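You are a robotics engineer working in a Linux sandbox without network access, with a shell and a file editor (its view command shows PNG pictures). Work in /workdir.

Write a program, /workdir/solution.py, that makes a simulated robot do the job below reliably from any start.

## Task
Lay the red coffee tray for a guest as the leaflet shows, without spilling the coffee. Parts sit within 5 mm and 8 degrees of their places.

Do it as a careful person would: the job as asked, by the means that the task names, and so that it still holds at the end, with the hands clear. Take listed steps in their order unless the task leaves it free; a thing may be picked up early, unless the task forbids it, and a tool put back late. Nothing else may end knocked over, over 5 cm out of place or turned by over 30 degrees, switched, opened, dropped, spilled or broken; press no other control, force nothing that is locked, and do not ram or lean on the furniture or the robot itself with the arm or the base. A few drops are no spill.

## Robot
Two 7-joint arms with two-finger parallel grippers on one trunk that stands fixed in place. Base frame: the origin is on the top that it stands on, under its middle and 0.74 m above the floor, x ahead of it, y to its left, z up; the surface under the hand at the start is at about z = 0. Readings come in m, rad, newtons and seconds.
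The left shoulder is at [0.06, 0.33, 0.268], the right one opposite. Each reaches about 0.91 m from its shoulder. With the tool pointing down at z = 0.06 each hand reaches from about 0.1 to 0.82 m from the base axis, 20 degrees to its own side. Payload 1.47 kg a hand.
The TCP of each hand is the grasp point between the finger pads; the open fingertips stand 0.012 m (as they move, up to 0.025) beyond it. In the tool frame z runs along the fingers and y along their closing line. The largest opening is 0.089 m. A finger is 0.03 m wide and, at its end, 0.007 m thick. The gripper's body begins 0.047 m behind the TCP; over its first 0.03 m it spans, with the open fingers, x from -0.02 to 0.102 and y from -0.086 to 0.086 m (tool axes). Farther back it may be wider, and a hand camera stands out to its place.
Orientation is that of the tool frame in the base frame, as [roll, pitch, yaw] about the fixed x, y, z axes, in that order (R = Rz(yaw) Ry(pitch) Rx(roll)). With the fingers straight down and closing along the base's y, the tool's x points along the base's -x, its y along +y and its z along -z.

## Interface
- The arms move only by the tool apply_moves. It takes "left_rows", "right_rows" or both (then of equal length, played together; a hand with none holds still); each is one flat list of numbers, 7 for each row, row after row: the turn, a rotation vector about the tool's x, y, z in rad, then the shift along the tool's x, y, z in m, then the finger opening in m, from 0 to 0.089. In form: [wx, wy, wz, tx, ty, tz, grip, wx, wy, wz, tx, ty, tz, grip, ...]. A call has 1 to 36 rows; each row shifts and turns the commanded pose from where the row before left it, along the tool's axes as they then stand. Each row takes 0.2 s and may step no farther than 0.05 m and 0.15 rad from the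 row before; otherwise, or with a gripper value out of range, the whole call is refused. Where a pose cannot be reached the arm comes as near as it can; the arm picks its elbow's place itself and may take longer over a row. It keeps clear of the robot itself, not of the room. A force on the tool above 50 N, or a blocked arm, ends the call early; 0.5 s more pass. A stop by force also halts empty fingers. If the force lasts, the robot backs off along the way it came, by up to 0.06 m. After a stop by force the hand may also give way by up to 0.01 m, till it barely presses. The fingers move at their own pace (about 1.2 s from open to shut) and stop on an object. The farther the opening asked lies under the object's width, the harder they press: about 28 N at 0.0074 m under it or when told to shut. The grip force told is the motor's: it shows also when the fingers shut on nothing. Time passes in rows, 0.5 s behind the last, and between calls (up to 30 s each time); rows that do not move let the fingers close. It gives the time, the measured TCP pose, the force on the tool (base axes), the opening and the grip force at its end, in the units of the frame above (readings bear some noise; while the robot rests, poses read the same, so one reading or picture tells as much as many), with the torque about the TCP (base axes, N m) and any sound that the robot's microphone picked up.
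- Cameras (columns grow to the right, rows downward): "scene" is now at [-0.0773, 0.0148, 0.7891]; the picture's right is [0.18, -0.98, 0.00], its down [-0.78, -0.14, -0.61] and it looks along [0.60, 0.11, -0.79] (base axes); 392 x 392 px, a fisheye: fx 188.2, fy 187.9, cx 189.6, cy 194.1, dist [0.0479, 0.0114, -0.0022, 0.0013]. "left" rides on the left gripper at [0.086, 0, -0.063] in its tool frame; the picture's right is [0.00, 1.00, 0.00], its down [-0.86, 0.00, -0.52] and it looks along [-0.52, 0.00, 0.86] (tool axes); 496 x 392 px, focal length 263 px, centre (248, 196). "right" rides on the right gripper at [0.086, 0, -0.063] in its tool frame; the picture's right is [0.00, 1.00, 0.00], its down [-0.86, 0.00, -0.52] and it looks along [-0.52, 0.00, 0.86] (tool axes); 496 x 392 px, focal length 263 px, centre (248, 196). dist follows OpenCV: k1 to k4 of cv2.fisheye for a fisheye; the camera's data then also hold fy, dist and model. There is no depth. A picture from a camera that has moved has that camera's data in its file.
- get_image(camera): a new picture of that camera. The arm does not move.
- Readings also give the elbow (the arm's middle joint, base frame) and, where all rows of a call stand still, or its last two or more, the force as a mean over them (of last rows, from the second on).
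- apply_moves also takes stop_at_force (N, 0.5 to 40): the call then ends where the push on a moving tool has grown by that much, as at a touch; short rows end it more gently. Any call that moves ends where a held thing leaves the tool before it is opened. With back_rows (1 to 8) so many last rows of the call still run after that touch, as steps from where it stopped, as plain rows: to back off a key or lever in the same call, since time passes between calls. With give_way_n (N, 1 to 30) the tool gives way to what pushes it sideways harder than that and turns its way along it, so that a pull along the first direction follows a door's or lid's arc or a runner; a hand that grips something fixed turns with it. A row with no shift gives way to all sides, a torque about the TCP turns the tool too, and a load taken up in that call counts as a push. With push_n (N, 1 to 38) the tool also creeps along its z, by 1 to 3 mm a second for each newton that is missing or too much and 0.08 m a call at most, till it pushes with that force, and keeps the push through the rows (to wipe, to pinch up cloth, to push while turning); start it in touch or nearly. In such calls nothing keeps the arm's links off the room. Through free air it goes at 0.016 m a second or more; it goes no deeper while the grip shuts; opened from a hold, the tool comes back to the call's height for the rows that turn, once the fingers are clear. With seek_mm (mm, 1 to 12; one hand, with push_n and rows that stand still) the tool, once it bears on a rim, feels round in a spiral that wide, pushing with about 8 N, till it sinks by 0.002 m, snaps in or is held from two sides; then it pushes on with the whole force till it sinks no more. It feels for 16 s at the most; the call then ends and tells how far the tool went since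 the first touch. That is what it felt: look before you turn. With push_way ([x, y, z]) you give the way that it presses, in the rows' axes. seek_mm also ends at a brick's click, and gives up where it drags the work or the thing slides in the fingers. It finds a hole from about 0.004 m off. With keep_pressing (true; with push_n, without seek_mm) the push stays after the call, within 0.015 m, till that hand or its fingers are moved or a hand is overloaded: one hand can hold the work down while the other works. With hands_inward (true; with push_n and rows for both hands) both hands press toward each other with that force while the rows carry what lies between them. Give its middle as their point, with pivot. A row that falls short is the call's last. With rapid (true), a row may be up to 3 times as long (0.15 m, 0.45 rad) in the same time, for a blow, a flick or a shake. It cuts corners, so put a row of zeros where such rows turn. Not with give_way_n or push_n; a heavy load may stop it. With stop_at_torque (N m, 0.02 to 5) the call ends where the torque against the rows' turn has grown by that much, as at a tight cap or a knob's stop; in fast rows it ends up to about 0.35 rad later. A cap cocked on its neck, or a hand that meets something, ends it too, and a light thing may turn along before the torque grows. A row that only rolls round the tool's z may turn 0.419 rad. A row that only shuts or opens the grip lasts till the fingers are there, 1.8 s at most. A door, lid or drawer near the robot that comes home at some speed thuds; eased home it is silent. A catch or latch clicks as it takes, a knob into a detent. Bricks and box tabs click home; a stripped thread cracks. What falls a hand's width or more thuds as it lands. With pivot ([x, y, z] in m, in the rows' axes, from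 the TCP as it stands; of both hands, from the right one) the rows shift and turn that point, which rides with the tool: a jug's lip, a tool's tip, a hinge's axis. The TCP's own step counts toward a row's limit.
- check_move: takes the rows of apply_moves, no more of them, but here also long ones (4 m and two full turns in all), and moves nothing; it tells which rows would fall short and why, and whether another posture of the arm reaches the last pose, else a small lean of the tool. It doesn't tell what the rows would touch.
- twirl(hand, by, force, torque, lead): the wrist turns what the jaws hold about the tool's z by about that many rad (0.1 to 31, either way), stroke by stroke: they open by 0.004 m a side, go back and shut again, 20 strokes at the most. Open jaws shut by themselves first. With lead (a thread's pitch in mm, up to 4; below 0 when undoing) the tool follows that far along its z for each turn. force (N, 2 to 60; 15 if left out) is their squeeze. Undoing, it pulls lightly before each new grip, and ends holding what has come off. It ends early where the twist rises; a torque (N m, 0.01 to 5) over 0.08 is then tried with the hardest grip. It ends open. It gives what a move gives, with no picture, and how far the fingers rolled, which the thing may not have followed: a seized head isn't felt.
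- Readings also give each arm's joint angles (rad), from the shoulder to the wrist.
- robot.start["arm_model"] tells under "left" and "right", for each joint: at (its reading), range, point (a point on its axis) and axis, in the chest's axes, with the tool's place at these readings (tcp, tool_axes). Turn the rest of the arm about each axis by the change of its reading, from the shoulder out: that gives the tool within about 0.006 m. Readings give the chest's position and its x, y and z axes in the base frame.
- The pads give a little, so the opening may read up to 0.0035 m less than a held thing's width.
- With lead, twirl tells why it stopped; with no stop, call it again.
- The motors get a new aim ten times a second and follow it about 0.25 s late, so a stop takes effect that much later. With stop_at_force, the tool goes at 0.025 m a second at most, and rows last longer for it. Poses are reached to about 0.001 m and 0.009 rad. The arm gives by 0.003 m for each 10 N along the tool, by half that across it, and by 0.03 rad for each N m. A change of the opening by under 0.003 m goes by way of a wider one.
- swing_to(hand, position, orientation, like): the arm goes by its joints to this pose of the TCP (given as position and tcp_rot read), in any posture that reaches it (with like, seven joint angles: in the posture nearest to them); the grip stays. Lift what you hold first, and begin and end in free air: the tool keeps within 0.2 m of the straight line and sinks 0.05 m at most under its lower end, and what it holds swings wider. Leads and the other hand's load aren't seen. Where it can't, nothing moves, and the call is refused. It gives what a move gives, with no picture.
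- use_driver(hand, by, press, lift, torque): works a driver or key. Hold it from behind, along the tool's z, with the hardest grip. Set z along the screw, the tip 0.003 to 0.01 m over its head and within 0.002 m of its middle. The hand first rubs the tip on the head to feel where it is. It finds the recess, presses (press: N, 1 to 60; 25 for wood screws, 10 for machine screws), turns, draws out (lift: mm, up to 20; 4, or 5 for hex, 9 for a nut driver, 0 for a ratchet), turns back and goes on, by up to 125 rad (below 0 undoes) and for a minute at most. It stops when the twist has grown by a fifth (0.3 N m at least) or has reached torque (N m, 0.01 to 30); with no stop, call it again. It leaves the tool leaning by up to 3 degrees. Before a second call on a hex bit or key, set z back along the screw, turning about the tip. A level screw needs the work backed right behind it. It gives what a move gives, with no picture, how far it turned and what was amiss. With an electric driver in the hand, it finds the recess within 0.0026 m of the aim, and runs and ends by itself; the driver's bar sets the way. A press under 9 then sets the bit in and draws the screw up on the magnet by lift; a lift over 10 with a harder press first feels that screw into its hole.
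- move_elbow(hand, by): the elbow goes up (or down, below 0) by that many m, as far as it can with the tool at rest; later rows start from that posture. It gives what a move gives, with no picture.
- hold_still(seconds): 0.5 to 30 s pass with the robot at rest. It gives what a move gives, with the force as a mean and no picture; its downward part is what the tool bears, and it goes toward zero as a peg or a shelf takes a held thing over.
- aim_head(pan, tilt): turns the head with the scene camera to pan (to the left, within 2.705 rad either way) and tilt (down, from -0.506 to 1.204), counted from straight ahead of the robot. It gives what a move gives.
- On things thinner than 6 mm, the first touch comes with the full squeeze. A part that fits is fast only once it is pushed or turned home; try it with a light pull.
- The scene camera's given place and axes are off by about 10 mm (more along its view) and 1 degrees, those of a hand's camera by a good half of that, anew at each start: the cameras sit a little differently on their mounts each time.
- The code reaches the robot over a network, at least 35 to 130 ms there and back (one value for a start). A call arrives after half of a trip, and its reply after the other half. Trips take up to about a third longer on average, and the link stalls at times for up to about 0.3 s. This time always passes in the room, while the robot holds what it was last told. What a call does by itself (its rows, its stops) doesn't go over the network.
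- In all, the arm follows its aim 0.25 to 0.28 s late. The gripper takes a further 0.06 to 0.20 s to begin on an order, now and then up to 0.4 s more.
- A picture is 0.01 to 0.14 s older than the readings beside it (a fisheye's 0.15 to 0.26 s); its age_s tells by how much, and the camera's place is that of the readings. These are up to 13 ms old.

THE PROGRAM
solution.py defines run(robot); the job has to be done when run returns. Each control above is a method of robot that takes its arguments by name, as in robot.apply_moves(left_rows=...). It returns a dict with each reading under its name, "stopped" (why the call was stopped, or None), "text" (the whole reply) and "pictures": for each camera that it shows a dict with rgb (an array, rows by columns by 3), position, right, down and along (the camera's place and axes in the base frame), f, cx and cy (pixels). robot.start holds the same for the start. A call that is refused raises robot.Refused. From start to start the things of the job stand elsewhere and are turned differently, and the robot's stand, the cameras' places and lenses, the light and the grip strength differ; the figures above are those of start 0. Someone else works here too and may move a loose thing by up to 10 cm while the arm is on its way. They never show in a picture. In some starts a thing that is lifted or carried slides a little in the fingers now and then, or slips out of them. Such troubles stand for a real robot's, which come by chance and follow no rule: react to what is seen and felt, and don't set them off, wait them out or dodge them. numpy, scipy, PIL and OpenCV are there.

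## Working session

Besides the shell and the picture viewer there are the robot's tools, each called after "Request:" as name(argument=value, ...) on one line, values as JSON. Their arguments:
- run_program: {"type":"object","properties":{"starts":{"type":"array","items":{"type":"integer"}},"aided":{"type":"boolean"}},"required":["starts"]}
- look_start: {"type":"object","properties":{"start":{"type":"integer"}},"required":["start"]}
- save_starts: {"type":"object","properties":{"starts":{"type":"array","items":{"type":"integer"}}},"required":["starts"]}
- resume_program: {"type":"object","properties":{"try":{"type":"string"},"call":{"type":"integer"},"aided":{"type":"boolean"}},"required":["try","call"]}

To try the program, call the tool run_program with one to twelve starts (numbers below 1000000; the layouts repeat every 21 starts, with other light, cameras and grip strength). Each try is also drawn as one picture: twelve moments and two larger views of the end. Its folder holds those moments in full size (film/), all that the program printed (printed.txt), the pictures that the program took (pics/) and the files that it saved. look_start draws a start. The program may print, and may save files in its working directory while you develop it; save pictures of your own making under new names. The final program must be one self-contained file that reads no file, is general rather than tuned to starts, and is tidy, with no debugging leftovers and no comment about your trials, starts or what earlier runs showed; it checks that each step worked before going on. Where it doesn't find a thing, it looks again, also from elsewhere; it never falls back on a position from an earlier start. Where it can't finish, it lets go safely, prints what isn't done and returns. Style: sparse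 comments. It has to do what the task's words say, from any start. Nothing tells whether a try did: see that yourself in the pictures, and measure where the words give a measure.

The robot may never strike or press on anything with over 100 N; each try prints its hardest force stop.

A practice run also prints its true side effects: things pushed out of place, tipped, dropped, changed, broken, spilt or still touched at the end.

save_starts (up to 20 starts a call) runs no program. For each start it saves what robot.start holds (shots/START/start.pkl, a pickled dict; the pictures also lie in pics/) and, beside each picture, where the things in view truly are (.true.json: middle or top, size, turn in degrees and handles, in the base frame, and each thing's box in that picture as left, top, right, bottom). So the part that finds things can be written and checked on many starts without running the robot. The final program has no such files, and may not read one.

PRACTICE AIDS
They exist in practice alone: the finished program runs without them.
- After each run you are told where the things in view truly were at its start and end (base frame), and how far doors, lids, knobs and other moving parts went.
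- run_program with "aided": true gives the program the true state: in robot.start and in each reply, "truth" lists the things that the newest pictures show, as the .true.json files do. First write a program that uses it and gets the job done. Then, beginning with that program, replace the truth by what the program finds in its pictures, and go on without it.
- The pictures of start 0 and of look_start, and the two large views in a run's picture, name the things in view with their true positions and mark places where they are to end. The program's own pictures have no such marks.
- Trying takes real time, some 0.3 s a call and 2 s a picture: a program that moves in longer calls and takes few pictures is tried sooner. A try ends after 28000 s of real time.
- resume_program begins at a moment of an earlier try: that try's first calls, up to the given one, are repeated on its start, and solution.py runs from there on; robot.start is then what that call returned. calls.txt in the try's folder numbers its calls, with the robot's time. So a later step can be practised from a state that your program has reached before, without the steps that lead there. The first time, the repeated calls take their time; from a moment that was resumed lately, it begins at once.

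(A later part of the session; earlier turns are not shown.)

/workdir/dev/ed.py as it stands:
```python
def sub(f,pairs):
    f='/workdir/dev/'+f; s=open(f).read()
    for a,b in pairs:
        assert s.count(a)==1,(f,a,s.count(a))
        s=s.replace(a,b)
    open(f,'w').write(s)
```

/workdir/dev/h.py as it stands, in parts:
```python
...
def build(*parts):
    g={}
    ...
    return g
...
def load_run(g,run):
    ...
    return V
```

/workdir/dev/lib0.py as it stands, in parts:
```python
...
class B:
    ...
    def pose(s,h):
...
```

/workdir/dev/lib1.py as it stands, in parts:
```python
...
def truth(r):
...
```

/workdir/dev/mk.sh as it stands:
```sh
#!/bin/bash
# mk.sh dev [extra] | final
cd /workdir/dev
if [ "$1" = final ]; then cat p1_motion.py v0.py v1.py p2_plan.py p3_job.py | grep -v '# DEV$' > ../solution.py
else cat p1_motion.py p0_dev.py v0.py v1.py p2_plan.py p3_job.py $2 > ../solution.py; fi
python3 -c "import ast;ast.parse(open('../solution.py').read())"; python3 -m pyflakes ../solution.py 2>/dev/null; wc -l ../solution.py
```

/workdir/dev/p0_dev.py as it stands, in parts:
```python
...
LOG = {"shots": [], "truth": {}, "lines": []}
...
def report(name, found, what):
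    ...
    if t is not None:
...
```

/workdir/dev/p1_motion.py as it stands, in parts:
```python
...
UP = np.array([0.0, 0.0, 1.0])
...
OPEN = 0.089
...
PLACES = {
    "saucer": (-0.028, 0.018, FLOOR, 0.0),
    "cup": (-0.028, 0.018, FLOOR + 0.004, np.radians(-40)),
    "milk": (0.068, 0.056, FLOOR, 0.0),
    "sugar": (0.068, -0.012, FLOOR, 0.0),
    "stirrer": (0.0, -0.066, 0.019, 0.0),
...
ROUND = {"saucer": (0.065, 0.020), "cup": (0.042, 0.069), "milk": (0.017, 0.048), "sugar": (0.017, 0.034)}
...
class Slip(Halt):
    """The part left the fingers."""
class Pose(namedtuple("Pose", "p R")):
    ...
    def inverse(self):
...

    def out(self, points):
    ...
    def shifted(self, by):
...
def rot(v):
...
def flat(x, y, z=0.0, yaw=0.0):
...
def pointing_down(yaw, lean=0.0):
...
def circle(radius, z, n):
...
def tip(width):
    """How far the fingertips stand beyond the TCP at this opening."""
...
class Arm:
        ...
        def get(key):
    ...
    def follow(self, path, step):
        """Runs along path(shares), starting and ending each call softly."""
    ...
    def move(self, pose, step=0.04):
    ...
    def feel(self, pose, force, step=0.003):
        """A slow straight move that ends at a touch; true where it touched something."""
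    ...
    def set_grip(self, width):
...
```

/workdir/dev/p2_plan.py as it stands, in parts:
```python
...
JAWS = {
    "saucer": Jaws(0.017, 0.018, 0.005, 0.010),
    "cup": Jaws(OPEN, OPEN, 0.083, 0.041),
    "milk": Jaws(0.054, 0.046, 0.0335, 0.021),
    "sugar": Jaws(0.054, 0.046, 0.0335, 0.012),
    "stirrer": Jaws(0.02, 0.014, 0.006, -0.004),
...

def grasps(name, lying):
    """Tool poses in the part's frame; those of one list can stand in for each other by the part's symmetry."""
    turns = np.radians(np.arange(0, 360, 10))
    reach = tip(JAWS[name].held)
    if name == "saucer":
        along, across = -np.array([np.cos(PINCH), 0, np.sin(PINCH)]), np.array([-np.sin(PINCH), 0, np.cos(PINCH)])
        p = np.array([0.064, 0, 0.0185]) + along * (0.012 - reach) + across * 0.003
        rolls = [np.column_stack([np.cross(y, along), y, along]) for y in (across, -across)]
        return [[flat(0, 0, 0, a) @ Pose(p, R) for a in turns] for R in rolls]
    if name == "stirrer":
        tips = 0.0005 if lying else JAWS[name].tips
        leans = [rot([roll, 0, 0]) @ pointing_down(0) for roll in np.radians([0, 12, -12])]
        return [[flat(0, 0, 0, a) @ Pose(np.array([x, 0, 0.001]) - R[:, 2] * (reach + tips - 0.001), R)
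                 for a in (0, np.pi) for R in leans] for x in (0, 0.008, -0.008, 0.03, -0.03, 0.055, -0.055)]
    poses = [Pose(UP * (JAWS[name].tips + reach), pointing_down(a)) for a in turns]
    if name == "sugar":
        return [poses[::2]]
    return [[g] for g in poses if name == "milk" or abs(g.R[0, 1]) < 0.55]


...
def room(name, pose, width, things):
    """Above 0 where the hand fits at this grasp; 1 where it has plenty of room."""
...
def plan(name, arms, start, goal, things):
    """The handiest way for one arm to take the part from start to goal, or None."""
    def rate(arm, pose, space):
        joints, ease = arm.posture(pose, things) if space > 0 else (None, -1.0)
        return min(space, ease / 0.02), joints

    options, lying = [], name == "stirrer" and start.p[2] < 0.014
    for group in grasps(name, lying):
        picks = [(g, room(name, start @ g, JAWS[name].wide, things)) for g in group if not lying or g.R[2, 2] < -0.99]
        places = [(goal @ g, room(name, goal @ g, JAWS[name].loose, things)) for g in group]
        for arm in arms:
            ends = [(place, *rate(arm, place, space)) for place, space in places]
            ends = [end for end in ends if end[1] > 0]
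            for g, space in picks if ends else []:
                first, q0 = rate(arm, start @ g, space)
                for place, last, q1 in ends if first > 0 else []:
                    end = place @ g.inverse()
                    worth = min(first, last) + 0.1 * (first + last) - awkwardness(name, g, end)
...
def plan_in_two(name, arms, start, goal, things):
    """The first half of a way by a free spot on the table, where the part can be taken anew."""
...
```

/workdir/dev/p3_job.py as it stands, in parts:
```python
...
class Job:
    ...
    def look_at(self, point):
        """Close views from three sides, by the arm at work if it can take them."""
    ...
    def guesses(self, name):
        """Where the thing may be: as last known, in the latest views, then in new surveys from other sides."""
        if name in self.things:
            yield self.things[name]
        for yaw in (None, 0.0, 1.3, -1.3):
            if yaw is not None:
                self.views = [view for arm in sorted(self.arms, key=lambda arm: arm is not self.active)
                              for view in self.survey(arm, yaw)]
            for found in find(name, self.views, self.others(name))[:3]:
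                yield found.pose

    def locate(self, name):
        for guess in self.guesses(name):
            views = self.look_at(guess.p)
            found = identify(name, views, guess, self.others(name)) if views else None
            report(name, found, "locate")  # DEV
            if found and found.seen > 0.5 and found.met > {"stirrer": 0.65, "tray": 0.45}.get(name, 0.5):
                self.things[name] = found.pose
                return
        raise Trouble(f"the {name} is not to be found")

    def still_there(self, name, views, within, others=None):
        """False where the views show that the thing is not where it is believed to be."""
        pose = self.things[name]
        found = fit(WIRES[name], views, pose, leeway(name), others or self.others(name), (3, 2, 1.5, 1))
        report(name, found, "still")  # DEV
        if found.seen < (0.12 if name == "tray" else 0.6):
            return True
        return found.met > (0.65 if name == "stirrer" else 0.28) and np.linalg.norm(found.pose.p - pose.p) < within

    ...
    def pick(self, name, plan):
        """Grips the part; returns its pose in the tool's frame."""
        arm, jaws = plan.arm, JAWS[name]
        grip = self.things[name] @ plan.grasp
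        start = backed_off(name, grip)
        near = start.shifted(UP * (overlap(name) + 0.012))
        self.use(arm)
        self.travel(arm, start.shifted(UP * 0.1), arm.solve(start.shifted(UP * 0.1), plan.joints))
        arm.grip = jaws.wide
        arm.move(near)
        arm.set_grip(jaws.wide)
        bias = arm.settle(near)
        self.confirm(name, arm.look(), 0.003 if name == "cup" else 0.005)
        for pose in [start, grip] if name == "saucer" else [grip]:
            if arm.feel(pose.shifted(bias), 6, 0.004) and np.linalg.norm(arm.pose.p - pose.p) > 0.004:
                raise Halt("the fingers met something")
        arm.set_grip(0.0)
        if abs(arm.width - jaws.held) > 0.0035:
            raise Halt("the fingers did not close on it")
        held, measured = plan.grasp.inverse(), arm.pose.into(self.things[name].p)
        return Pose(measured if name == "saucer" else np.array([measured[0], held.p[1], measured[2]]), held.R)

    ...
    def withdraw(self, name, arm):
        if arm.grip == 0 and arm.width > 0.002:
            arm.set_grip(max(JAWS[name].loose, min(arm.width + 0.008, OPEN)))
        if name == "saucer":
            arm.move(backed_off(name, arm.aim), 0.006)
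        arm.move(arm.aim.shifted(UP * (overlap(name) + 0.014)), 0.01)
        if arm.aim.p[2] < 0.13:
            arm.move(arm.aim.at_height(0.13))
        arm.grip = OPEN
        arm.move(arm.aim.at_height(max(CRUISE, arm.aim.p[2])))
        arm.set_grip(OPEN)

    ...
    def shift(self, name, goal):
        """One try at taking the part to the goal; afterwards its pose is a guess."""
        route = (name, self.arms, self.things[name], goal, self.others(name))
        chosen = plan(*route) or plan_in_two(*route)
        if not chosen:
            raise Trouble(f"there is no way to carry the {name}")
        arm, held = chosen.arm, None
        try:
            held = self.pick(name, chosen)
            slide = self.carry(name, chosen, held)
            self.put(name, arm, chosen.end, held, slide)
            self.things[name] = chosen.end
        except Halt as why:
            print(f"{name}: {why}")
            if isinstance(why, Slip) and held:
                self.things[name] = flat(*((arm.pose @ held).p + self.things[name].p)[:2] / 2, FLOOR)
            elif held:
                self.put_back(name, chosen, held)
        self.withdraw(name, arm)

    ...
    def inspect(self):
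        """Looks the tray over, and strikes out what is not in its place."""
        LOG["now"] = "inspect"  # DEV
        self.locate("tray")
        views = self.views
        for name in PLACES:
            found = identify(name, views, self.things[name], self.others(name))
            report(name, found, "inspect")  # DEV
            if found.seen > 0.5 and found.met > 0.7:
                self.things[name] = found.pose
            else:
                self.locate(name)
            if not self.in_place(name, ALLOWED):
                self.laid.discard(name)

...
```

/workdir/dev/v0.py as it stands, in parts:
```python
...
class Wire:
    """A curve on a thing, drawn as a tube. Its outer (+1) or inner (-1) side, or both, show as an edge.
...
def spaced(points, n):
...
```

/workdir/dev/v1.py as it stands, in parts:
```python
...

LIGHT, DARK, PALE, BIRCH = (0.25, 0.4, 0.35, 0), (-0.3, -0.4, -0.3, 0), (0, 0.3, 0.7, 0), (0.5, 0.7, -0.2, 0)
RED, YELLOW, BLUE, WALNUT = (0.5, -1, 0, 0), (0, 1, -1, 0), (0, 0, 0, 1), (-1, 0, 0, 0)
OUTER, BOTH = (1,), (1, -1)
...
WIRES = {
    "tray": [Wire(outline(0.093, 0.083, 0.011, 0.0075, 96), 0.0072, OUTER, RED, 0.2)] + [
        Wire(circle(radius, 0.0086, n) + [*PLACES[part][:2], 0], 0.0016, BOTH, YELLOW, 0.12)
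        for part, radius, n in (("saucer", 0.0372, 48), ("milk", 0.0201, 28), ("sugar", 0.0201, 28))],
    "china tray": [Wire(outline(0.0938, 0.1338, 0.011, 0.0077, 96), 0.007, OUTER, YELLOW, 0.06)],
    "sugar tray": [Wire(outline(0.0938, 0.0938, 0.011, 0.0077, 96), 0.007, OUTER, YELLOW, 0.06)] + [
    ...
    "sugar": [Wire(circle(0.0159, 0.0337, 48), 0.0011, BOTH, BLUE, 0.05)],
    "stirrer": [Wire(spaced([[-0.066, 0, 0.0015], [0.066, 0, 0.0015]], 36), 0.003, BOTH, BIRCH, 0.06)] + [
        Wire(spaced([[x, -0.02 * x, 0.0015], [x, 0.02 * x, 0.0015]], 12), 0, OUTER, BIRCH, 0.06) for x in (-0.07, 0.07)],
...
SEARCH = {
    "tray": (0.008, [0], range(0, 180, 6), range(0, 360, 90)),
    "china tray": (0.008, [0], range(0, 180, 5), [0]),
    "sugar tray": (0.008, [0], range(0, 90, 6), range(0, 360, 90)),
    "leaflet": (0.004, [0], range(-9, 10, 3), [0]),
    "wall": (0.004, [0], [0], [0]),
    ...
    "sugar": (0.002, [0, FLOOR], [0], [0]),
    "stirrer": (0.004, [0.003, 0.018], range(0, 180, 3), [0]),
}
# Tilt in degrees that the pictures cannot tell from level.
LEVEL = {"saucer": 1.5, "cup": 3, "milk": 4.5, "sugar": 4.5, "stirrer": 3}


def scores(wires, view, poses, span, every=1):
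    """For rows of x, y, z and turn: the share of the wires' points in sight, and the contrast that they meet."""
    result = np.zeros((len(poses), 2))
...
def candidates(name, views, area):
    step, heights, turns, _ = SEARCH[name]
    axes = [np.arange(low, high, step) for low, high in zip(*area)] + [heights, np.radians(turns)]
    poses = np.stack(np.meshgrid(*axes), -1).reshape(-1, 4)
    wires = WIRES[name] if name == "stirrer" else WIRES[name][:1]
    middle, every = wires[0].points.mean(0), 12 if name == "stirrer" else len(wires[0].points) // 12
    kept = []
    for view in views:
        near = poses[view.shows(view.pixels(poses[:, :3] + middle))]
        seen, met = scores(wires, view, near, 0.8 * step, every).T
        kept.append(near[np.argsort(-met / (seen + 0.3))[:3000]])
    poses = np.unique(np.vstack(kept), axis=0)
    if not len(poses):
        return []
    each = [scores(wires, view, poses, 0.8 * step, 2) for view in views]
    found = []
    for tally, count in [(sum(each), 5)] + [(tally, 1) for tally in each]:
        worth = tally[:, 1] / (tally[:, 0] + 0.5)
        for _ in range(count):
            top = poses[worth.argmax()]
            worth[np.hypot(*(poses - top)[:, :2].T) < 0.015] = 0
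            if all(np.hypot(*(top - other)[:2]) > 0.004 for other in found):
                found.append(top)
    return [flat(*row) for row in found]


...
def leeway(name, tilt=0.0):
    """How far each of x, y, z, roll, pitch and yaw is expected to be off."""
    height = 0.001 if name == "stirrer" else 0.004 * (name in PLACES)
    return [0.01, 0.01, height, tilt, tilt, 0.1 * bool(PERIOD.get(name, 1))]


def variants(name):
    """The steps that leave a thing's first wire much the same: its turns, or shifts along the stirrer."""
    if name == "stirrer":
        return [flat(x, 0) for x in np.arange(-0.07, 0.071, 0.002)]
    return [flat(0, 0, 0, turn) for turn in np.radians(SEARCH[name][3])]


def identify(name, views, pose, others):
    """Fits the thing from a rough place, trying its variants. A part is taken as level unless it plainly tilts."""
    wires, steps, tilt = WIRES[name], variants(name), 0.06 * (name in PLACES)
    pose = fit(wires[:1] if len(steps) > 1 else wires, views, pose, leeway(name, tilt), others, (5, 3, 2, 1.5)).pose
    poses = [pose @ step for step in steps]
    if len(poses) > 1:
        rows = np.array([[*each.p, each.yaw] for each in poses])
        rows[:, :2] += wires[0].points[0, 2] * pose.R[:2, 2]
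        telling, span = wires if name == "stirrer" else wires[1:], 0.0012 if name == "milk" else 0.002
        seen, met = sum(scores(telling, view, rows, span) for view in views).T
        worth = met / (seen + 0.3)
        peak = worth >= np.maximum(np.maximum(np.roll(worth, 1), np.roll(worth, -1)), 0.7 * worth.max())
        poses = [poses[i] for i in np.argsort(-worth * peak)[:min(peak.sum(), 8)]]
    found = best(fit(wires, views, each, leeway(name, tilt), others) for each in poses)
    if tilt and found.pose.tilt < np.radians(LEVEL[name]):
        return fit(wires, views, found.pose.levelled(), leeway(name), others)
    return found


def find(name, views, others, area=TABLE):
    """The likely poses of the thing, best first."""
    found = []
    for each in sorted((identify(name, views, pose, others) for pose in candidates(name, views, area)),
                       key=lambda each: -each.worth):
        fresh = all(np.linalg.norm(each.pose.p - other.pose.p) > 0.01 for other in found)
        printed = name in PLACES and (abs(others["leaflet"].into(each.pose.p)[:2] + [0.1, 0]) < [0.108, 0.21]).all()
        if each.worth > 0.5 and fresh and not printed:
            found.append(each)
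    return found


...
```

```bash
cd /workdir/dev && for f in p1_motion v1 p2_plan p0_dev; do cp $f.py old/${f}_022.py; done && python3 - <<'E'
from ed import sub
sub('v1.py', [
('''LIGHT, DARK, PALE, BIRCH =''','''def on_side(name):
    """A fallen pot's pose, from the point of the table under its middle."""
    radius, height = ROUND[name]
    return Pose(np.array([0, height / 2, radius]), rot([np.pi / 2, 0, 0]))


def fallen(name, colour, clear, tubes, arcs):
    """Wires of a pot on its side: stretches of its body, and the upper halves of its foot or rim."""
    curves = [(spaced([[0, 0, low], [0, 0, high]], n), radius, BOTH) for radius, low, high, n in tubes]
    curves += [(circle(radius, z, 32)[2:15][::-1 if z else 1], 0, OUTER) for radius, z in arcs]
    return [Wire(on_side(name).out(points), *rest, colour, clear) for points, *rest in curves]


LIGHT, DARK, PALE, BIRCH ='''),
('''    "stirrer": [Wire(spaced(''','''    "fallen milk": fallen("milk", PALE, 0.08, [(0.017, 0.003, 0.029, 24), (0.0151, 0.039, 0.044, 16)],
                          [(0.0168, 0), (0.016, 0.0485)]),
    "fallen sugar": fallen("sugar", BLUE, 0.05, [(0.017, 0.003, 0.031, 24)], [(0.017, 0.034)]) + [
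        Wire(on_side("sugar").out(circle(0.0159, 0.0337, 32)[19:30]), 0.0011, BOTH, BLUE, 0.05)],
    "stirrer": [Wire(spaced('''),
('''    "stirrer": (0.004, [0.003''','''    "fallen milk": (0.004, [0.002], range(0, 180, 12), [0, 180]),
    "fallen sugar": (0.004, [0.002], range(0, 180, 12), [0, 180]),
    "stirrer": (0.004, [0.003'''),
('''# Tilt in degrees that the pictures cannot tell from level.
LEVEL = {"saucer": 1.5, "cup": 3, "milk": 4.5, "sugar": 4.5, "stirrer": 3}
''','''# Tilt in degrees that the pictures cannot tell from level.
LEVEL = {"saucer": 1.5, "cup": 3, "milk": 4.5, "sugar": 4.5, "stirrer": 3, "fallen milk": 9, "fallen sugar": 9}
# Long things, and the shifts along them that their first wire cannot tell apart.
SHIFTS = {"stirrer": [(x, 0) for x in np.arange(-0.07, 0.071, 0.002)]}
SHIFTS["fallen milk"] = SHIFTS["fallen sugar"] = [(0, y) for y in np.arange(-0.024, 0.025, 0.002)]
'''),
('''    wires = WIRES[name] if name == "stirrer" else WIRES[name][:1]
    middle, every = wires[0].points.mean(0), 12 if name == "stirrer" else len(wires[0].points) // 12
''','''    wires = WIRES[name] if name in SHIFTS else WIRES[name][:1]
    middle, every = wires[0].points.mean(0), 12 if name == "stirrer" else max(len(wires[0].points) // 12, 4)
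'''),
('0.004 * (name in PLACES)','0.004 * (name in LEVEL)'),
('''    """The steps that leave a thing's first wire much the same: its turns, or shifts along the stirrer."""
    if name == "stirrer":
        return [flat(x, 0) for x in np.arange(-0.07, 0.071, 0.002)]
    return [flat(0, 0, 0, turn) for turn in np.radians(SEARCH[name][3])]
''','''    """The steps that leave a thing's first wire much the same."""
    return [flat(*shift, 0, turn) for turn in np.radians(SEARCH[name][3]) for shift in SHIFTS.get(name, [(0, 0)])]
'''),
('0.06 * (name in PLACES)','0.06 * (name in LEVEL)'),
('wires if name == "stirrer" else wires[1:]','wires if name in SHIFTS else wires[1:]'),
('printed = name in PLACES and','printed = name in LEVEL and'),
])
E
grep -n "every" v1.py; cat > /tmp/t3.py <<'E'
import sys,time; sys.path.insert(0,'/workdir/dev')
from h import *
g=build('p1_motion.py','p0_dev.py','v0.py','v1.py'); globals().update({k:v for k,v in g.items() if not k.startswith('__')})
for run in ('023_start55','023_start56'):
    V=load_run(g,run); c=np.array(V[-1].info['milk']['centre'])
    others={k:v for k,v in V[-1].truth.items() if k!='milk'}
    for W in (V[34:37],V[37:41],V[41:45],V[45:49]):
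        t=time.time(); F=find('fallen milk',W,others)
        print(run,[v.tag.split('<')[1] for v in W][0],round(time.time()-t,1),[(((f.pose.p-c*[1,1,0])*1000).round(1),round(np.degrees(f.pose.yaw)),round(np.degrees(f.pose.tilt)),round(f.seen,2),round(f.met,2)) for f in F][:3])
E
python3 /tmp/t3.py | sed 's/np.float64//g;s/array//g'
```

```text
81:def scores(wires, view, poses, span, every=1):
89:                             for x, y, z in (wire.points[every // 2::every].T, wire.along[every // 2::every].T))
96:    return result * every / sum(len(wire.points) for wire in wires)
104:    middle, every = wires[0].points.mean(0), 12 if name == "stirrer" else max(len(wires[0].points) // 12, 4)
108:        seen, met = scores(wires, view, near, 0.8 * step, every).T
023_start55 look_at 2.4 [(([-1., -0., -1.]), -164, 0, (1.0), (0.92))]
023_start55 look_at 3.5 [(([-0.1, -0.5, -1.1]), -164, 0, (1.0), (0.83)), (([ 309.7, -136.5,    2.2]), 175, 0, (0.82), (0.61))]
023_start55 look_at 5.0 [(([-1. , -0.8, -1.1]), -164, 0, (1.0), (0.91)), (([ 186.8, -248. ,    1.9]), 134, 0, (1.0), (0.7))]
023_start55 survey 5.1 [(([ 1.9, -2.8,  2.3]), -163, 0, (1.0), (0.94)), (([175.1, -84.5,   1.9]), 139, 0, (0.95), (0.74))]
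023_start56 look_at 3.1 [(([-1.1,  0.7, -0.5]), -3, 0, (1.0), (0.93))]
023_start56 survey 5.0 [(([-1.3,  0.5,  0.2]), -4, 0, (1.0), (0.94)), (([274.5, -93.9,  -1.9]), 4, 0, (1.0), (0.64)), (([-69.5, 107.1,   2.5]), -1, 0, (1.0), (0.57))]
023_start56 survey 4.2 [(([-1. ,  0. , -0.5]), 179, 0, (1.0), (0.93)), (([272.5, -92.7,   4.2]), 4, 0, (1.0), (0.61)), (([  25.1, -107.1,   12.3]), 102, 0, (1.0), (0.59))]
023_start56 survey 3.7 [(([-1.3,  0.6, -1.3]), -5, 0, (1.0), (0.95)), (([-68.7,  89.4,   3.1]), -1, 0, (1.0), (0.65))]
```

```bash
cd /workdir/dev && python3 - <<'E'
from ed import sub
sub('p2_plan.py', [
('''def grasps(name, lying):
''','''def lies(name, pose):
    """Whether the stirrer is off its rests, or a pot on its side."""
    return pose.p[2] < 0.014 if name == "stirrer" else name in ("milk", "sugar") and pose.tilt > 1


def grasps(name, lying):
'''),
('''        tips = 0.0005 if lying else JAWS[name].tips
        leans = [rot([roll, 0, 0]) @ pointing_down(0) for roll in np.radians([0, 12, -12])]
        return [[flat(0, 0, 0, a) @ Pose(np.array([x, 0, 0.001]) - R[:, 2] * (reach + tips - 0.001), R)
                 for a in (0, np.pi) for R in leans] for x in (0, 0.008, -0.008, 0.03, -0.03, 0.055, -0.055)]
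''','''        # Flat fingertips would ride over a lying stirrer; a corner of the pads gets hold of it.
        lean, depth = (-0.3, reach + 0.0025) if lying else (0, reach + JAWS[name].tips - 0.001)
        upright = Pose(UP * depth, pointing_down(0, lean))
        return [[flat(x, 0, 0.001, a) @ Pose(np.zeros(3), rot([roll, 0, 0])) @ upright
                 for a in (0, np.pi) for roll in np.radians([0, 12, -12])]
                for x in (0, 0.008, -0.008, 0.03, -0.03, 0.055, -0.055)]
    if lying:
        # The hand leans one way at the fallen pot, and the other way once it stands.
        groups = []
        for lean in np.radians([-62, -45, 30]):
            R = pointing_down(0, lean)
            tips = np.array([np.sign(R[0, 2]) * (0.013 - 0.015 * np.cos(lean)), 0, 0.006 + 0.015 * abs(np.sin(lean))])
            groups.append([flat(0, 0, 0, a) @ Pose(tips - reach * R[:, 2], R) for a in turns])
        return groups
'''),
('''    options, lying = [], name == "stirrer" and start.p[2] < 0.014
''','''    options, lying = [], lies(name, start)
'''),
('''        picks = [(g, room(name, start @ g, JAWS[name].wide, things)) for g in group if not lying or g.R[2, 2] < -0.99]
''','''        level = [g for g in group if not lying or abs((start @ g).R[2, 1]) < 0.11]
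        picks = [(g, room(name, start @ g, JAWS[name].wide, things)) for g in level]
'''),
])
sub('p3_job.py', [
('''        """Where the thing may be: as last known, in the latest views, then in new surveys from other sides."""
        if name in self.things:
            yield self.things[name]
''','''        """How and where the thing may be: as last known, in the latest views, then in surveys from other sides."""
        if name in self.things:
            yield name, self.things[name]
'''),
('''            for found in find(name, self.views, self.others(name))[:3]:
                yield found.pose
''','''            views = self.views
            for model in (name, f"fallen {name}"):
                for found in find(model, views, self.others(name))[:3] if model in WIRES else []:
                    yield model, found.pose
'''),
('''        for guess in self.guesses(name):
            views = self.look_at(guess.p)
            found = identify(name, views, guess, self.others(name)) if views else None
            report(name, found, "locate")  # DEV
            if found and found.seen > 0.5 and found.met > {"stirrer": 0.65, "tray": 0.45}.get(name, 0.5):
                self.things[name] = found.pose
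                return
''','''        for model, guess in self.guesses(name):
            views = self.look_at(guess.p)
            found = identify(model, views, guess, self.others(name)) if views else None
            report(model, found, "locate")  # DEV
            if found and found.seen > 0.5 and found.met > (0.65 if model in SHIFTS else 0.45 if name == "tray" else 0.5):
                self.things[name] = found.pose if model == name else found.pose @ on_side(name)
                return
'''),
('''        if found.seen < (0.12 if name == "tray" else 0.6):
''','''        if found.seen < (0.12 if name == "tray" else 0.6) or pose.tilt > 1:
'''),
('''        for pose in [start, grip] if name == "saucer" else [grip]:
            if arm.feel(pose.shifted(bias), 6, 0.004) and np.linalg.norm(arm.pose.p - pose.p) > 0.004:
''','''        force, beyond = (2.5, 0.003) if name == "stirrer" and lies(name, self.things[name]) else (6, 0.0)
        for pose in [start, grip] if name == "saucer" else [grip]:
            if arm.feel(pose.shifted(bias - UP * beyond), force, 0.004) and np.linalg.norm(arm.pose.p - pose.p) > 0.004:
'''),
('''        if arm.grip == 0 and arm.width > 0.002:
            arm.set_grip(max(JAWS[name].loose, min(arm.width + 0.008, OPEN)))
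        if name == "saucer":
            arm.move(backed_off''','''        if arm.grip == 0:
            arm.set_grip(np.clip(arm.width + 0.008, JAWS[name].loose * (arm.width > 0.002), OPEN))
        if name == "saucer":
            arm.move(backed_off'''),
('''        chosen = plan(*route) or plan_in_two(*route)
''','''        chosen = self.things[name].tilt < 1 and plan(*route) or plan_in_two(*route)
'''),
])
E
cat > x_drop.py <<'E'


# test only: tips the pots over and lets go of the stirrer once, part of the way along the route
_carry, _dropped = Job.carry, set()
def _dropping(self, name, plan, held):
    if name in ("milk", "sugar", "stirrer") and name not in _dropped:
        _dropped.add(name)
        arm, grasp = plan.arm, held.inverse()
        share = np.random.default_rng(int(abs(self.things[name].p[0]) * 1e6)).uniform(0.02, 0.6)
        arm.move(plan.route([0])[0] @ grasp, 0.012)
        arm.follow(lambda shares: [pose @ grasp for pose in plan.route(share * shares)], 0.028)
        back = arm.aim
        if name != "stirrer":
            arm.move(arm.aim @ Pose(np.zeros(3), rot([0, 0.9, 0])))
            arm.feel(arm.aim.shifted(-UP * 0.03), 3)
        arm.set_grip(JAWS[name].loose + 0.006)
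        arm.move(arm.aim.shifted(UP * 0.05))
        arm.move(back.shifted(UP * 0.05))
        print("TEST drop", name, round(share, 2), LOG["truth"][name]["centre"], LOG["truth"][name]["tilt"])
        raise Slip("test")
    return _carry(self, name, plan, held)
Job.carry = _dropping
E
./mk.sh dev x_drop.py
cat > /tmp/t4.py <<'E'
import sys,time,pickle,glob; sys.path.insert(0,'/workdir/dev')
from h import *
g=build('p1_motion.py','p0_dev.py','v0.py','v1.py','p2_plan.py'); globals().update({k:v for k,v in g.items() if not k.startswith('__')})
for l in (False,True):
    G=grasps('stirrer',l)[0]
    for p in G[:2]: print(l,p.p,p.R[:,2], p.out([[0.015,0,tip(0.006)],[-0.015,0,tip(0.006)]]).round(4).tolist())
for G in grasps('milk',True):
    s=on_side('milk')
    for p in G:
        q=s@p
        if abs(q.R[2,1])<0.11 and q.R[2,2]<0: print(p.p,p.R[:,2],'lying',q.p,q.R[:,2],room('milk',q,0.054,{}),room('milk',p,0.046,{}))
E
python3 /tmp/t4.py
```

```text
1268 ../solution.py
False [0.     0.     0.0207] [ 0.  0. -1.] [[0.015, 0.0, -0.004], [-0.015, 0.0, -0.004]]
False [ 0.     -0.0041  0.0202] [ 0.      0.2079 -0.9781] [[0.015, 0.001, -0.0039], [-0.015, 0.001, -0.0039]]
True [0.     0.     0.0282] [ 0.2955  0.     -0.9553] [[0.0216, 0.0, 0.009], [-0.007, 0.0, 0.0002]]
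True [ 0.     -0.0056  0.0276] [ 0.2955  0.1986 -0.9345] [[0.0216, -0.0017, 0.0089], [-0.007, 0.0002, 0.0002]]
[0.     0.0156 0.0307] [-0.     -0.8829 -0.4695] lying [ 0.     -0.0067  0.0326] [-0.      0.4695 -0.8829] 0.572032130084844 0.5709945728077876
[0.     0.0149 0.0339] [-0.     -0.7071 -0.7071] lying [ 0.     -0.0099  0.0319] [-0.      0.7071 -0.7071] -0.11812245104162074 0.6185894884913997
[0.     0.0122 0.0347] [-0.    -0.5   -0.866] lying [ 0.     -0.0107  0.0292] [-0.     0.866 -0.5  ] 0.4374021503497978 0.6593699210700789
```

```bash
cd /workdir/dev && sed -i 's/np.radians(\[-62, -45, 30\])/np.radians([-62, 30])/' p2_plan.py && ./mk.sh dev x_drop.py
```

```text
1268 ../solution.py
```

Request:
run_program(starts=[55,56,60,61,44,53], aided=true)

```text
start 55: the program ran to its end; ended at 322 s after 212 calls; force stops 0; side effects: none; picture: runs/029_start55/film.png
truly, at the start (base frame, m): coffee tray middle [0.484, -0.061, 0.013], turned -131.0 degrees; guest saucer middle [0.568, -0.361, 0.016], turned -126.0 degrees; guest cup middle [0.387, -0.417, 0.039], turned -96.0 degrees; little milk pot middle [0.441, 0.207, 0.029], turned 161.0 degrees; little sugar pot middle [0.62, 0.181, 0.017], turned 66.0 degrees; birch stirrer middle [0.478, 0.267, 0.02], turned 94.0 degrees; sugar tray middle [0.423, 0.263, 0.013], turned 94.0 degrees; coffee service leaflet middle [0.193, -0.016, 0.133], turned 92.0 degrees; china tray middle [0.469, -0.389, 0.006], turned 76.0 degrees
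truly, at the end (base frame, m): coffee tray middle [0.484, -0.061, 0.013], turned -131.0 degrees; guest saucer middle [0.516, -0.05, 0.015], turned -76.0 degrees; guest cup middle [0.504, -0.055, 0.044], turned -168.0 degrees; little milk pot middle [0.318, 0.009, 0.017], turned 126.0 degrees; little sugar pot middle [0.62, 0.181, 0.017], turned 66.0 degrees; birch stirrer middle [0.478, 0.267, 0.02], turned 94.0 degrees; china tray middle [0.469, -0.389, 0.006], turned 76.0 degrees; sugar tray middle [0.423, 0.263, 0.013], turned 94.0 degrees; mooncake middle [0.398, 0.778, 0.017], turned -90.0 degrees
saucer: stopped in row 2 (right hand): the held thing left the tool; the commanded pose is now the measured one
TEST drop milk 0.5 [0.318, 0.009, 0.017] 90
milk: test
Stopped: there is no way to carry the milk
Not laid: milk, sugar, stirrer.

start 56: the program ran to its end; ended at 479 s after 314 calls; force stops 0; side effects: none; picture: runs/029_start56/film.png
truly, at the start (base frame, m): coffee tray middle [0.407, -0.055, 0.013], turned 179.0 degrees; guest saucer middle [0.565, -0.302, 0.015], turned 49.0 degrees; guest cup middle [0.393, -0.329, 0.039], turned 102.0 degrees; little milk pot middle [0.611, -0.116, 0.024], turned 41.0 degrees; little sugar pot middle [0.556, 0.056, 0.017], turned 110.0 degrees; birch stirrer middle [0.582, 0.205, 0.02], turned 92.0 degrees; sugar tray middle [0.527, 0.203, 0.013], turned 92.0 degrees; china tray middle [0.493, -0.352, 0.006], turned 98.0 degrees; coffee service leaflet middle [0.167, -0.025, 0.133], turned 89.0 degrees
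truly, at the end (base frame, m): coffee tray middle [0.407, -0.055, 0.013], turned 179.0 degrees; guest saucer middle [0.435, -0.073, 0.015], turned -82.0 degrees; guest cup middle [0.425, -0.067, 0.044], turned 135.0 degrees; little milk pot middle [0.355, -0.243, 0.017], turned 48.0 degrees; little sugar pot middle [0.556, 0.056, 0.017], turned 110.0 degrees; china tray middle [0.493, -0.353, 0.006], turned 99.0 degrees; mooncake middle [0.398, 0.728, 0.017], turned -90.0 degrees; sugar tray middle [0.527, 0.203, 0.013], turned 92.0 degrees; mooncake middle [0.314, 0.728, 0.017], turned -67.0 degrees
milk: the milk does not seem to be where it was
TEST drop milk 0.47 [0.456, -0.198, 0.017] 90
milk: test
milk: stopped in row 13 (right hand): the held thing left the tool; the commanded pose is now the measured one
Stopped: there is no way to carry the milk
Not laid: milk, sugar, stirrer.

start 60: the program ran to its end; ended at 594 s after 409 calls; force stops 0; side effects: none; picture: runs/029_start60/film.png
truly, at the start (base frame, m): coffee tray middle [0.45, -0.013, 0.013], turned 166.0 degrees; guest saucer middle [0.583, -0.273, 0.016], turned -71.0 degrees; guest cup middle [0.373, -0.266, 0.039], turned 146.0 degrees; little milk pot middle [0.468, 0.463, 0.024], turned -123.0 degrees; little sugar pot middle [0.605, 0.179, 0.017], turned 2.0 degrees; birch stirrer middle [0.489, 0.237, 0.02], turned 69.0 degrees; china tray middle [0.491, -0.255, 0.006], turned 85.0 degrees; coffee service leaflet middle [0.185, -0.04, 0.133], turned 89.0 degrees; sugar tray middle [0.438, 0.257, 0.013], turned 69.0 degrees
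truly, at the end (base frame, m): coffee tray middle [0.45, -0.013, 0.013], turned 166.0 degrees; guest saucer middle [0.473, -0.039, 0.015], turned -55.0 degrees; guest cup middle [0.469, -0.028, 0.044], turned 127.0 degrees; little milk pot middle [0.371, -0.051, 0.029], turned 167.0 degrees; little sugar pot middle [0.478, 0.159, 0.022], turned 87.0 degrees; birch stirrer middle [0.492, 0.248, 0.02], turned 69.0 degrees; china tray middle [0.491, -0.255, 0.006], turned 85.0 degrees; sugar tray middle [0.437, 0.257, 0.013], turned 69.0 degrees
TEST drop milk 0.35 [0.441, 0.278, 0.022] 90
milk: test
TEST drop sugar 0.42 [0.478, 0.159, 0.022] 90
sugar: test
Stopped: there is no way to carry the sugar
Not laid: sugar, stirrer.

start 61: the program ran to its end; ended at 420 s after 274 calls; force stops 0; side effects: none; picture: runs/029_start61/film.png
truly, at the start (base frame, m): coffee tray middle [0.43, 0.002, 0.013], turned -93.0 degrees; guest saucer middle [0.529, -0.345, 0.015], turned -159.0 degrees; guest cup middle [0.372, -0.239, 0.039], turned 116.0 degrees; little milk pot middle [0.31, 0.205, 0.024], turned -117.0 degrees; little sugar pot middle [0.549, 0.379, 0.017], turned 110.0 degrees; birch stirrer middle [0.533, 0.254, 0.02], turned 77.0 degrees; china tray middle [0.443, -0.296, 0.006], turned 87.0 degrees; sugar tray middle [0.479, 0.266, 0.013], turned 77.0 degrees; coffee service leaflet middle [0.167, -0.055, 0.133], turned 93.0 degrees
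truly, at the end (base frame, m): coffee tray middle [0.43, 0.002, 0.013], turned -93.0 degrees; guest saucer middle [0.449, 0.03, 0.015], turned -103.0 degrees; guest cup middle [0.442, 0.02, 0.044], turned -133.0 degrees; little milk pot middle [0.481, -0.069, 0.029], turned -94.0 degrees; little sugar pot middle [0.48, 0.304, 0.022], turned -41.0 degrees; birch stirrer middle [0.533, 0.254, 0.02], turned 77.0 degrees; china tray middle [0.443, -0.296, 0.006], turned 87.0 degrees; sugar tray middle [0.479, 0.266, 0.013], turned 77.0 degrees; mooncake middle [0.398, 0.778, 0.017], turned -90.0 degrees
milk: the milk does not seem to be where it was
milk: stopped in row 11 (right hand): the arm was blocked (upper arm on something outside); the commanded pose is now the measured one
TEST drop sugar 0.19 [0.48, 0.304, 0.022] 90
sugar: test
Stopped: there is no way to carry the sugar
Not laid: sugar, stirrer.

start 44: the program ran to its end; ended at 448 s after 300 calls; force stops 0; side effects: none; picture: runs/029_start44/film.png
truly, at the start (base frame, m): coffee tray middle [0.532, 0.069, 0.013], turned -84.0 degrees; guest saucer middle [0.51, -0.155, 0.015], turned 95.0 degrees; guest cup middle [0.399, -0.241, 0.039], turned 111.0 degrees; little milk pot middle [0.393, 0.378, 0.029], turned -88.0 degrees; little sugar pot middle [0.29, 0.113, 0.017], turned 177.0 degrees; birch stirrer middle [0.513, 0.362, 0.02], turned 110.0 degrees; china tray middle [0.474, -0.221, 0.006], turned 111.0 degrees; sugar tray middle [0.461, 0.344, 0.013], turned 110.0 degrees; coffee service leaflet middle [0.157, 0.007, 0.133], turned 90.0 degrees
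truly, at the end (base frame, m): coffee tray middle [0.532, 0.069, 0.013], turned -84.0 degrees; guest saucer middle [0.547, 0.097, 0.015], turned 141.0 degrees; guest cup middle [0.54, 0.088, 0.044], turned -124.0 degrees; little milk pot middle [0.274, 0.198, 0.017], turned 0.0 degrees; little sugar pot middle [0.594, 0.007, 0.022], turned -58.0 degrees; birch stirrer middle [0.513, 0.363, 0.02], turned 110.0 degrees; sugar tray middle [0.462, 0.344, 0.013], turned 110.0 degrees; china tray middle [0.475, -0.221, 0.006], turned 111.0 degrees
TEST drop milk 0.36 [0.274, 0.198, 0.017] 90
milk: test
Stopped: there is no way to carry the milk
Not laid: milk, sugar, stirrer.

start 53: the program ran to its end; ended at 295 s after 173 calls; force stops 0; side effects: none; picture: runs/029_start53/film.png
truly, at the start (base frame, m): coffee tray middle [0.525, -0.036, 0.013], turned 89.0 degrees; guest saucer middle [0.557, -0.322, 0.015], turned 136.0 degrees; guest cup middle [0.378, -0.309, 0.039], turned 91.0 degrees; little milk pot middle [0.608, 0.218, 0.024], turned -27.0 degrees; little sugar pot middle [0.545, 0.168, 0.017], turned -160.0 degrees; birch stirrer middle [0.505, 0.35, 0.02], turned 81.0 degrees; china tray middle [0.484, -0.282, 0.006], turned 81.0 degrees; coffee service leaflet middle [0.177, -0.006, 0.133], turned 85.0 degrees; sugar tray middle [0.451, 0.358, 0.013], turned 81.0 degrees
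truly, at the end (base frame, m): coffee tray middle [0.525, -0.036, 0.013], turned 89.0 degrees; guest saucer middle [0.507, -0.063, 0.015], turned 164.0 degrees; guest cup middle [0.515, -0.054, 0.044], turned 49.0 degrees; little milk pot middle [0.608, 0.143, 0.017], turned -84.0 degrees; little sugar pot middle [0.545, 0.168, 0.017], turned -160.0 degrees; birch stirrer middle [0.505, 0.35, 0.02], turned 81.0 degrees; sugar tray middle [0.451, 0.358, 0.013], turned 81.0 degrees; china tray middle [0.484, -0.282, 0.006], turned 81.0 degrees
TEST drop milk 0.26 [0.608, 0.143, 0.017] 90
milk: test
Stopped: there is no way to carry the milk
Not laid: milk, sugar, stirrer.
```

```bash
cd /workdir && for r in runs/029*; do echo "== $r"; grep -h "fallen\|^plan" $r/log.txt | sed 's/  */ /g' | cut -c1-150 | tail -7; done; echo; grep -n -B8 -A8 "was blocked" runs/029_start61/log.txt | sed 's/  */ /g' | cut -c1-240; grep -B7 -A1 "left the tool" runs/029_start56/log.txt | sed 's/  */ /g' | cut -c1-220
```

```text
== runs/029_start44
plan saucer right 359 0.98 [0.803 0. 0.063] [ 0.85 0.65 -0.04 1.83 -0.74 1.22 0.93] [-0.024 0.067 0.029]
plan cup right 14 1.02 [2.191 0. 0.04 ] [ 0.6 -0.06 -0.39 2.67 -0.05 0.53 1.46] [0. 0. 0.055]
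plan cup right 28 1.19 [-0.004 0. 0.041] [ 0.72 0.79 0. 1.37 -0. 0.98 -0.27] [0. 0. 0.055]
plan milk left 36 0.82 [ 0.07 -0.2 0.091] [ 0.6 -0.09 -0.77 2.73 -0.14 0.49 -1.57] [0. 0. 0.045]
plan milk right 24 0.15 [ 2.235 -0.1 0.051] [ 1.13 0.37 -0.03 2.25 -0.19 0.4 1.83] [0. 0. 0.045]
 locate fallen milk p[ 0.274 0.1985 -0.0012] yaw 180.0 tilt 0.0 seen 1.00 met 0.94 
== runs/029_start53
plan saucer right 171 0.9 [0.497 0. 0.063] [ 0.6 0.68 -0.18 1.79 -0.67 1.18 0.87] [0. 0.071 0.029]
plan cup right 14 1.07 [-0.734 0. 0.04 ] [ 0.6 -0.19 -0.62 2.78 -0.22 0.53 -1.4 ] [0. 0. 0.055]
plan milk left 36 1.04 [2.005 0.1 0.035] [ 0.6 0.59 -0.44 1.85 0.35 0.78 -0.49] [0. 0. 0.045]
 locate fallen milk p[0.6075 0.143 0.0002] yaw -84.4 tilt 0.0 seen 1.00 met 0.95 
== runs/029_start55
plan saucer right 238 0.99 [0.677 0. 0.063] [ 0.6 0.91 -0.38 1.44 -0.34 1.37 0.79] [0.024 0.067 0.029]
plan saucer right 308 0.99 [0.856 0. 0.066] [ 0.6 0.42 -0.27 2.2 -1. 0.76 0.86] [-0.024 0.067 0.029]
plan cup right 14 1.04 [-1.297 0. 0.04 ] [ 0.6 -0.15 -0.86 2.72 -0.23 0.54 -1.51] [0. 0. 0.055]
plan milk right 71 0.95 [ 1.219 -0.3 0.035] [ 0.95 0.84 0. 1.31 -0. 0.98 0.96] [0. 0. 0.045]
 locate fallen milk p[ 0.3183 0.0096 -0.0007] yaw -54.1 tilt 0.0 seen 1.00 met 0.97 
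== runs/029_start56
plan cup right 14 1.12 [0.619 0. 0.04 ] [ 0.6 -0.13 -0.66 2.72 -0.16 0.53 1.44] [0. 0. 0.055]
plan milk right 66 1.02 [2.414 0.2 0.035] [ 0.6 0.65 -0.27 1.71 0.22 0.82 -0.47] [0. 0. 0.045]
plan milk right 33 1.03 [2.435 0.1 0.035] [ 0.6 0.55 -0.37 1.89 0.28 0.75 -0.61] [0. 0. 0.045]
 locate fallen milk p[ 0.4562 -0.1977 -0.0007] yaw 15.4 tilt 0.0 seen 1.00 met 0.93 
plan milk right 35 -0.84 [-2.443 0. 0.062] [ 0.6 0.79 -0.83 2.09 1.32 1.69 -2.87] [0. 0.012 0.035]
plan milk right 69 1.12 [-0.992 0. 0.035] [ 0.6 0.18 -0.28 2.43 0.1 0.54 -0.72] [0. 0. 0.045]
 locate fallen milk p[ 0.3547 -0.2429 -0.0012] yaw 47.2 tilt 0.0 seen 1.00 met 0.97 
== runs/029_start60
plan milk left 71 1.18 [-0.096 0. 0.035] [ 0.89 0.35 -0. 2.16 -0. 0.64 0.74] [0. 0. 0.045]
plan milk left 71 1.18 [0.133 0. 0.035] [ 0.89 0.35 -0. 2.16 -0. 0.64 0.51] [0. 0. 0.045]
plan sugar left 216 0.99 [-0.587 -0.1 0.046] [ 0.6 0.61 -0.37 1.83 0.3 0.76 0.42] [0. 0. 0.036]
 locate fallen sugar p[0.4782 0.1582 0.0049] yaw 87.3 tilt 0.0 seen 0.98 met 0.60 
 locate fallen sugar p[0.4783 0.1578 0.0048] yaw 88.4 tilt 0.0 seen 1.00 met 0.46 
 locate fallen sugar p[0.4774 0.1614 0.0145] yaw 177.2 tilt 0.0 seen 1.00 met 0.44 
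 locate fallen sugar p[0.4782 0.1584 0.0053] yaw -92.9 tilt 0.0 seen 1.00 met 0.69 
== runs/029_start61
plan saucer right 169 0.86 [0.994 0. 0.063] [ 0.6 0.6 -0.19 1.94 -0.71 1.12 0.91] [0. 0.071 0.029]
plan cup right 28 1.06 [1.922 0. 0.04 ] [ 0.6 -0.14 -0.37 2.75 -0.1 0.52 1.43] [0. 0. 0.055]
plan milk right 72 1.07 [ 0.416 -0.2 0.043] [ 1.13 0.63 -0. 1.71 0. 0.8 0.04] [0. 0. 0.045]
plan milk right 62 1.01 [ 0.418 -0.2 0.059] [ 1.22 0.58 -0. 1.79 0. 0.77 0.13] [0. 0. 0.045]
plan milk right 61 1.01 [ 0.409 -0.2 0.059] [ 1.22 0.58 -0. 1.79 0. 0.77 0.12] [0. 0. 0.045]
plan sugar left 216 0.65 [-3.027 -0.2 0.086] [ 0.6 0.5 -0.71 2.14 0.52 0.68 0.93] [0. 0. 0.036]
 locate fallen sugar p[0.4796 0.3044 0.0032] yaw 139.4 tilt 0.0 seen 1.00 met 0.70 

208- 236.8 r play<settle<pick p[0.258 0.2101 0.084 ] e[ 0.4 -0.1 0.3] q[ 1.2 0.52 0.03 1.77 -0.02 0.86 0.14] F[-0.2 0.2 0.4] w0.0541 g0.0 ([0.257, 0.21, 0.024], -118.0, 0) 
209- 238.0 r look<pick<shift p[0.2578 0.21 0.0839] e[ 0.2 -0.2 0.2] q[ 1.2 0.52 0.03 1.77 -0.02 0.85 0.14] F[-0.7 -0.4 0.4] w0.0541 g0.1 ([0.257, 0.21, 0.024], -118.0, 0) 
210- picture 40 milk pick<shift<lay
211- still milk p[ 0.2573 0.2095 -0.0011] yaw -116.3 tilt 0.0 seen 1.00 met 0.95 err [ 0.3 -0.5 -1.1] 1.7 true tilt 0
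212- 240.9 r play<feel<pick p[0.2582 0.2101 0.0446] e[ 0.6 -0.1 -0.1] q[ 1.22 0.58 0. 1.79 -0. 0.77 0.13] F[ 0.5 -0.1 -0.4] w0.0541 g0.1 ([0.257, 0.21, 0.024], -118.0, 0) 
213- 242.2 r play<set_grip<pick p[0.2581 0.2103 0.0451] e[0.5 0.1 0.4] q[ 1.22 0.58 0. 1.79 -0. 0.77 0.13] F[ 0.3 -0.3 -0.5] w0.0341 g27.9 ([0.258, 0.21, 0.024], -118.0, 0) 
214- 244.6 r play<follow<move p[0.2576 0.21 0.1051] e[-0.2 -0.5 0.3] q[ 1.21 0.48 0.01 1.76 -0. 0.9 0.13] F[-0.5 0. -0.6] w0.0341 g27.9 ([0.257, 0.209, 0.084], -118.0, 0) 
215- 246.6 r play<follow<_dropping p[0.2519 0.1151 0.1051] e[-0.6 -0.7 0.3] q[ 1.15 0.22 0.02 2.15 -0.01 0.77 -0. ] F[ 0.3 0.3 -1.1] w0.0341 g28.0 ([0.252, 0.114, 0.084], -113.0, 0) 
216: 249.2 r play<follow<move p[0.2548 0.1157 0.1086] e[ 2.3 -0.1 3.8] q[ 0.94 0.21 0.23 2.74 0.05 -0.6 -0.08] F[ 0.3 0.7 -0.7] w0.0341 g28.0 ([0.26, 0.129, 0.094], -113.0, 46) stopped in row 11 (right hand): the arm was blocked (upper arm 
217- 251.8 r play<follow<move p[0.2526 0.1127 0.1035] e[-0.2 -0.1 -1.3] q[ 1.37 0.22 -0.21 2.16 0.07 0.77 -0.07] F[-0.1 -0.4 -0.8] w0.0341 g28.0 ([0.252, 0.112, 0.083], -113.0, 0) 
218- 254.0 r play<follow<put_back p[0.2576 0.2109 0.1054] e[-0.2 0.4 0.6] q[ 1.37 0.49 -0.17 1.76 0.1 0.9 0.06] F[-0.5 0.1 -0.8] w0.0341 g27.8 ([0.257, 0.21, 0.084], -118.0, 0) 
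219- 255.8 r play<follow<move p[0.2573 0.2105 0.0644] e[-0.5 0. -0.7] q[ 1.39 0.56 -0.19 1.78 0.14 0.81 0.04] F[ 0. -0.3 -0.6] w0.0341 g28.4 ([0.257, 0.21, 0.043], -118.0, 0) 
220- 256.6 r play<settle<put p[0.2584 0.2105 0.0656] e[ 0.1 0.2 -0.1] q[ 1.39 0.55 -0.19 1.78 0.14 0.82 0.03] F[-0.3 0.7 -0.6] w0.0341 g28.0 ([0.258, 0.21, 0.045], -118.0, 0) 
221- 260.5 r play<feel<put p[0.2583 0.2108 0.0451] e[0. 0.5 7.4] q[ 1.38 0.59 -0.18 1.78 0.15 0.78 0.03] F[-0.2 -0.3 1.1] w0.0341 g28.0 ([0.258, 0.21, 0.024], -118.0, 0) stopped in row 17 (right hand): the force on the tool changed by as mu
222- 261.5 r play<set_grip<withdraw p[0.2583 0.2107 0.045 ] e[ 0. -0.1 -0.1] q[ 1.38 0.59 -0.18 1.78 0.15 0.78 0.03] F[ 0.5 -0.2 -0.5] w0.0457 g0.1 ([0.258, 0.21, 0.024], -118.0, 0) 
223- 263.5 r play<follow<move p[0.2584 0.2105 0.0864] e[ 0.1 -0.3 0.3] q[ 1.38 0.52 -0.18 1.77 0.12 0.86 0.04] F[-0.2 0.2 0.5] w0.0457 g0.1 ([0.258, 0.21, 0.024], -118.0, 0) 
224- 264.4 r play<follow<move p[0.2581 0.2098 0.1295] e[-0.2 -1. -0.5] q[ 1.38 0.45 -0.19 1.74 0.1 0.96 0.06] F[-0.2 0. -0.1] w0.0457 g0.1 ([0.258, 0.21, 0.024], -118.0, 0) 
 411.9 r play<settle<pick p[ 0.4593 -0.208 0.0669] e[-0.4 0.9 0.9] q[ 0.59 0.65 -0.82 2.12 1.24 1.66 -2.79] F[ 0.2 0.3 -0.6] w0.0536 g0.1 ([0.456, -0.198, 0.017], -164.0, 90) 
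 413.1 r look<pick<shift p[ 0.4592 -0.2081 0.0669] e[-0.5 0.8 0.9] q[ 0.59 0.65 -0.82 2.12 1.24 1.66 -2.8 ] F[ 0.2 0.3 -0.2] w0.0536 g0.0 ([0.456, -0.198, 0.017], -164.0, 90) 
 picture 60 milk pick<shift<lay
 still milk p[ 0.4484 -0.1742 0.0162] yaw 14.9 tilt 90.0 seen 1.00 met 0.52 err [-7.6 23.8 23.2] 178.9 true tilt 90
 416.2 r play<feel<pick p[ 0.4609 -0.2099 0.0266] e[ 1.2 -1. -0.4] q[ 0.55 0.77 -0.77 2.08 1.3 1.66 -2.86] F[0.4 0. 0.8] w0.0536 g0.1 ([0.456, -0.198, 0.017], -164.0, 90) 
 417.6 r play<set_grip<pick p[ 0.4605 -0.21 0.0265] e[ 0.8 -1.1 -0.5] q[ 0.55 0.76 -0.77 2.08 1.3 1.66 -2.86] F[ 0.4 -0.8 -1. ] w0.0338 g27.9 ([0.457, -0.198, 0.017], -165.0, 90) 
 421.9 r play<follow<move p[ 0.4477 -0.1648 0.1 ] e[ 0.5 -0. 0.7] q[ 1.96 0.9 -1.43 2.26 0.48 0.95 -1.62] F[-0.5 0.2 -0.6] w0.0312 g27.8 ([0.455, -0.191, 0.081], 135.0, 30) 
 425.0 r play<follow<carry p[ 0.458 -0.1745 0.0988] e[-10.4 31.3 -0.5] q[ 1.58 1.02 -1.36 1.89 0.6 1.46 -1.06] F[-0.2 -0.5 -0.1] w0.0 g22.2 ([0.359, -0.238, 0.017], -132.0, 90) stopped in row 13 (right hand): the held th
 426.0 r play<set_grip<withdraw p[ 0.4578 -0.1737 0.0987] e[-0.2 0.8 -0.1] q[ 1.59 1.02 -1.35 1.9 0.59 1.45 -1.07] F[0.4 0.5 0.3] w0.0077 g0.1 ([0.355, -0.243, 0.017], 48.0, 90) 
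```

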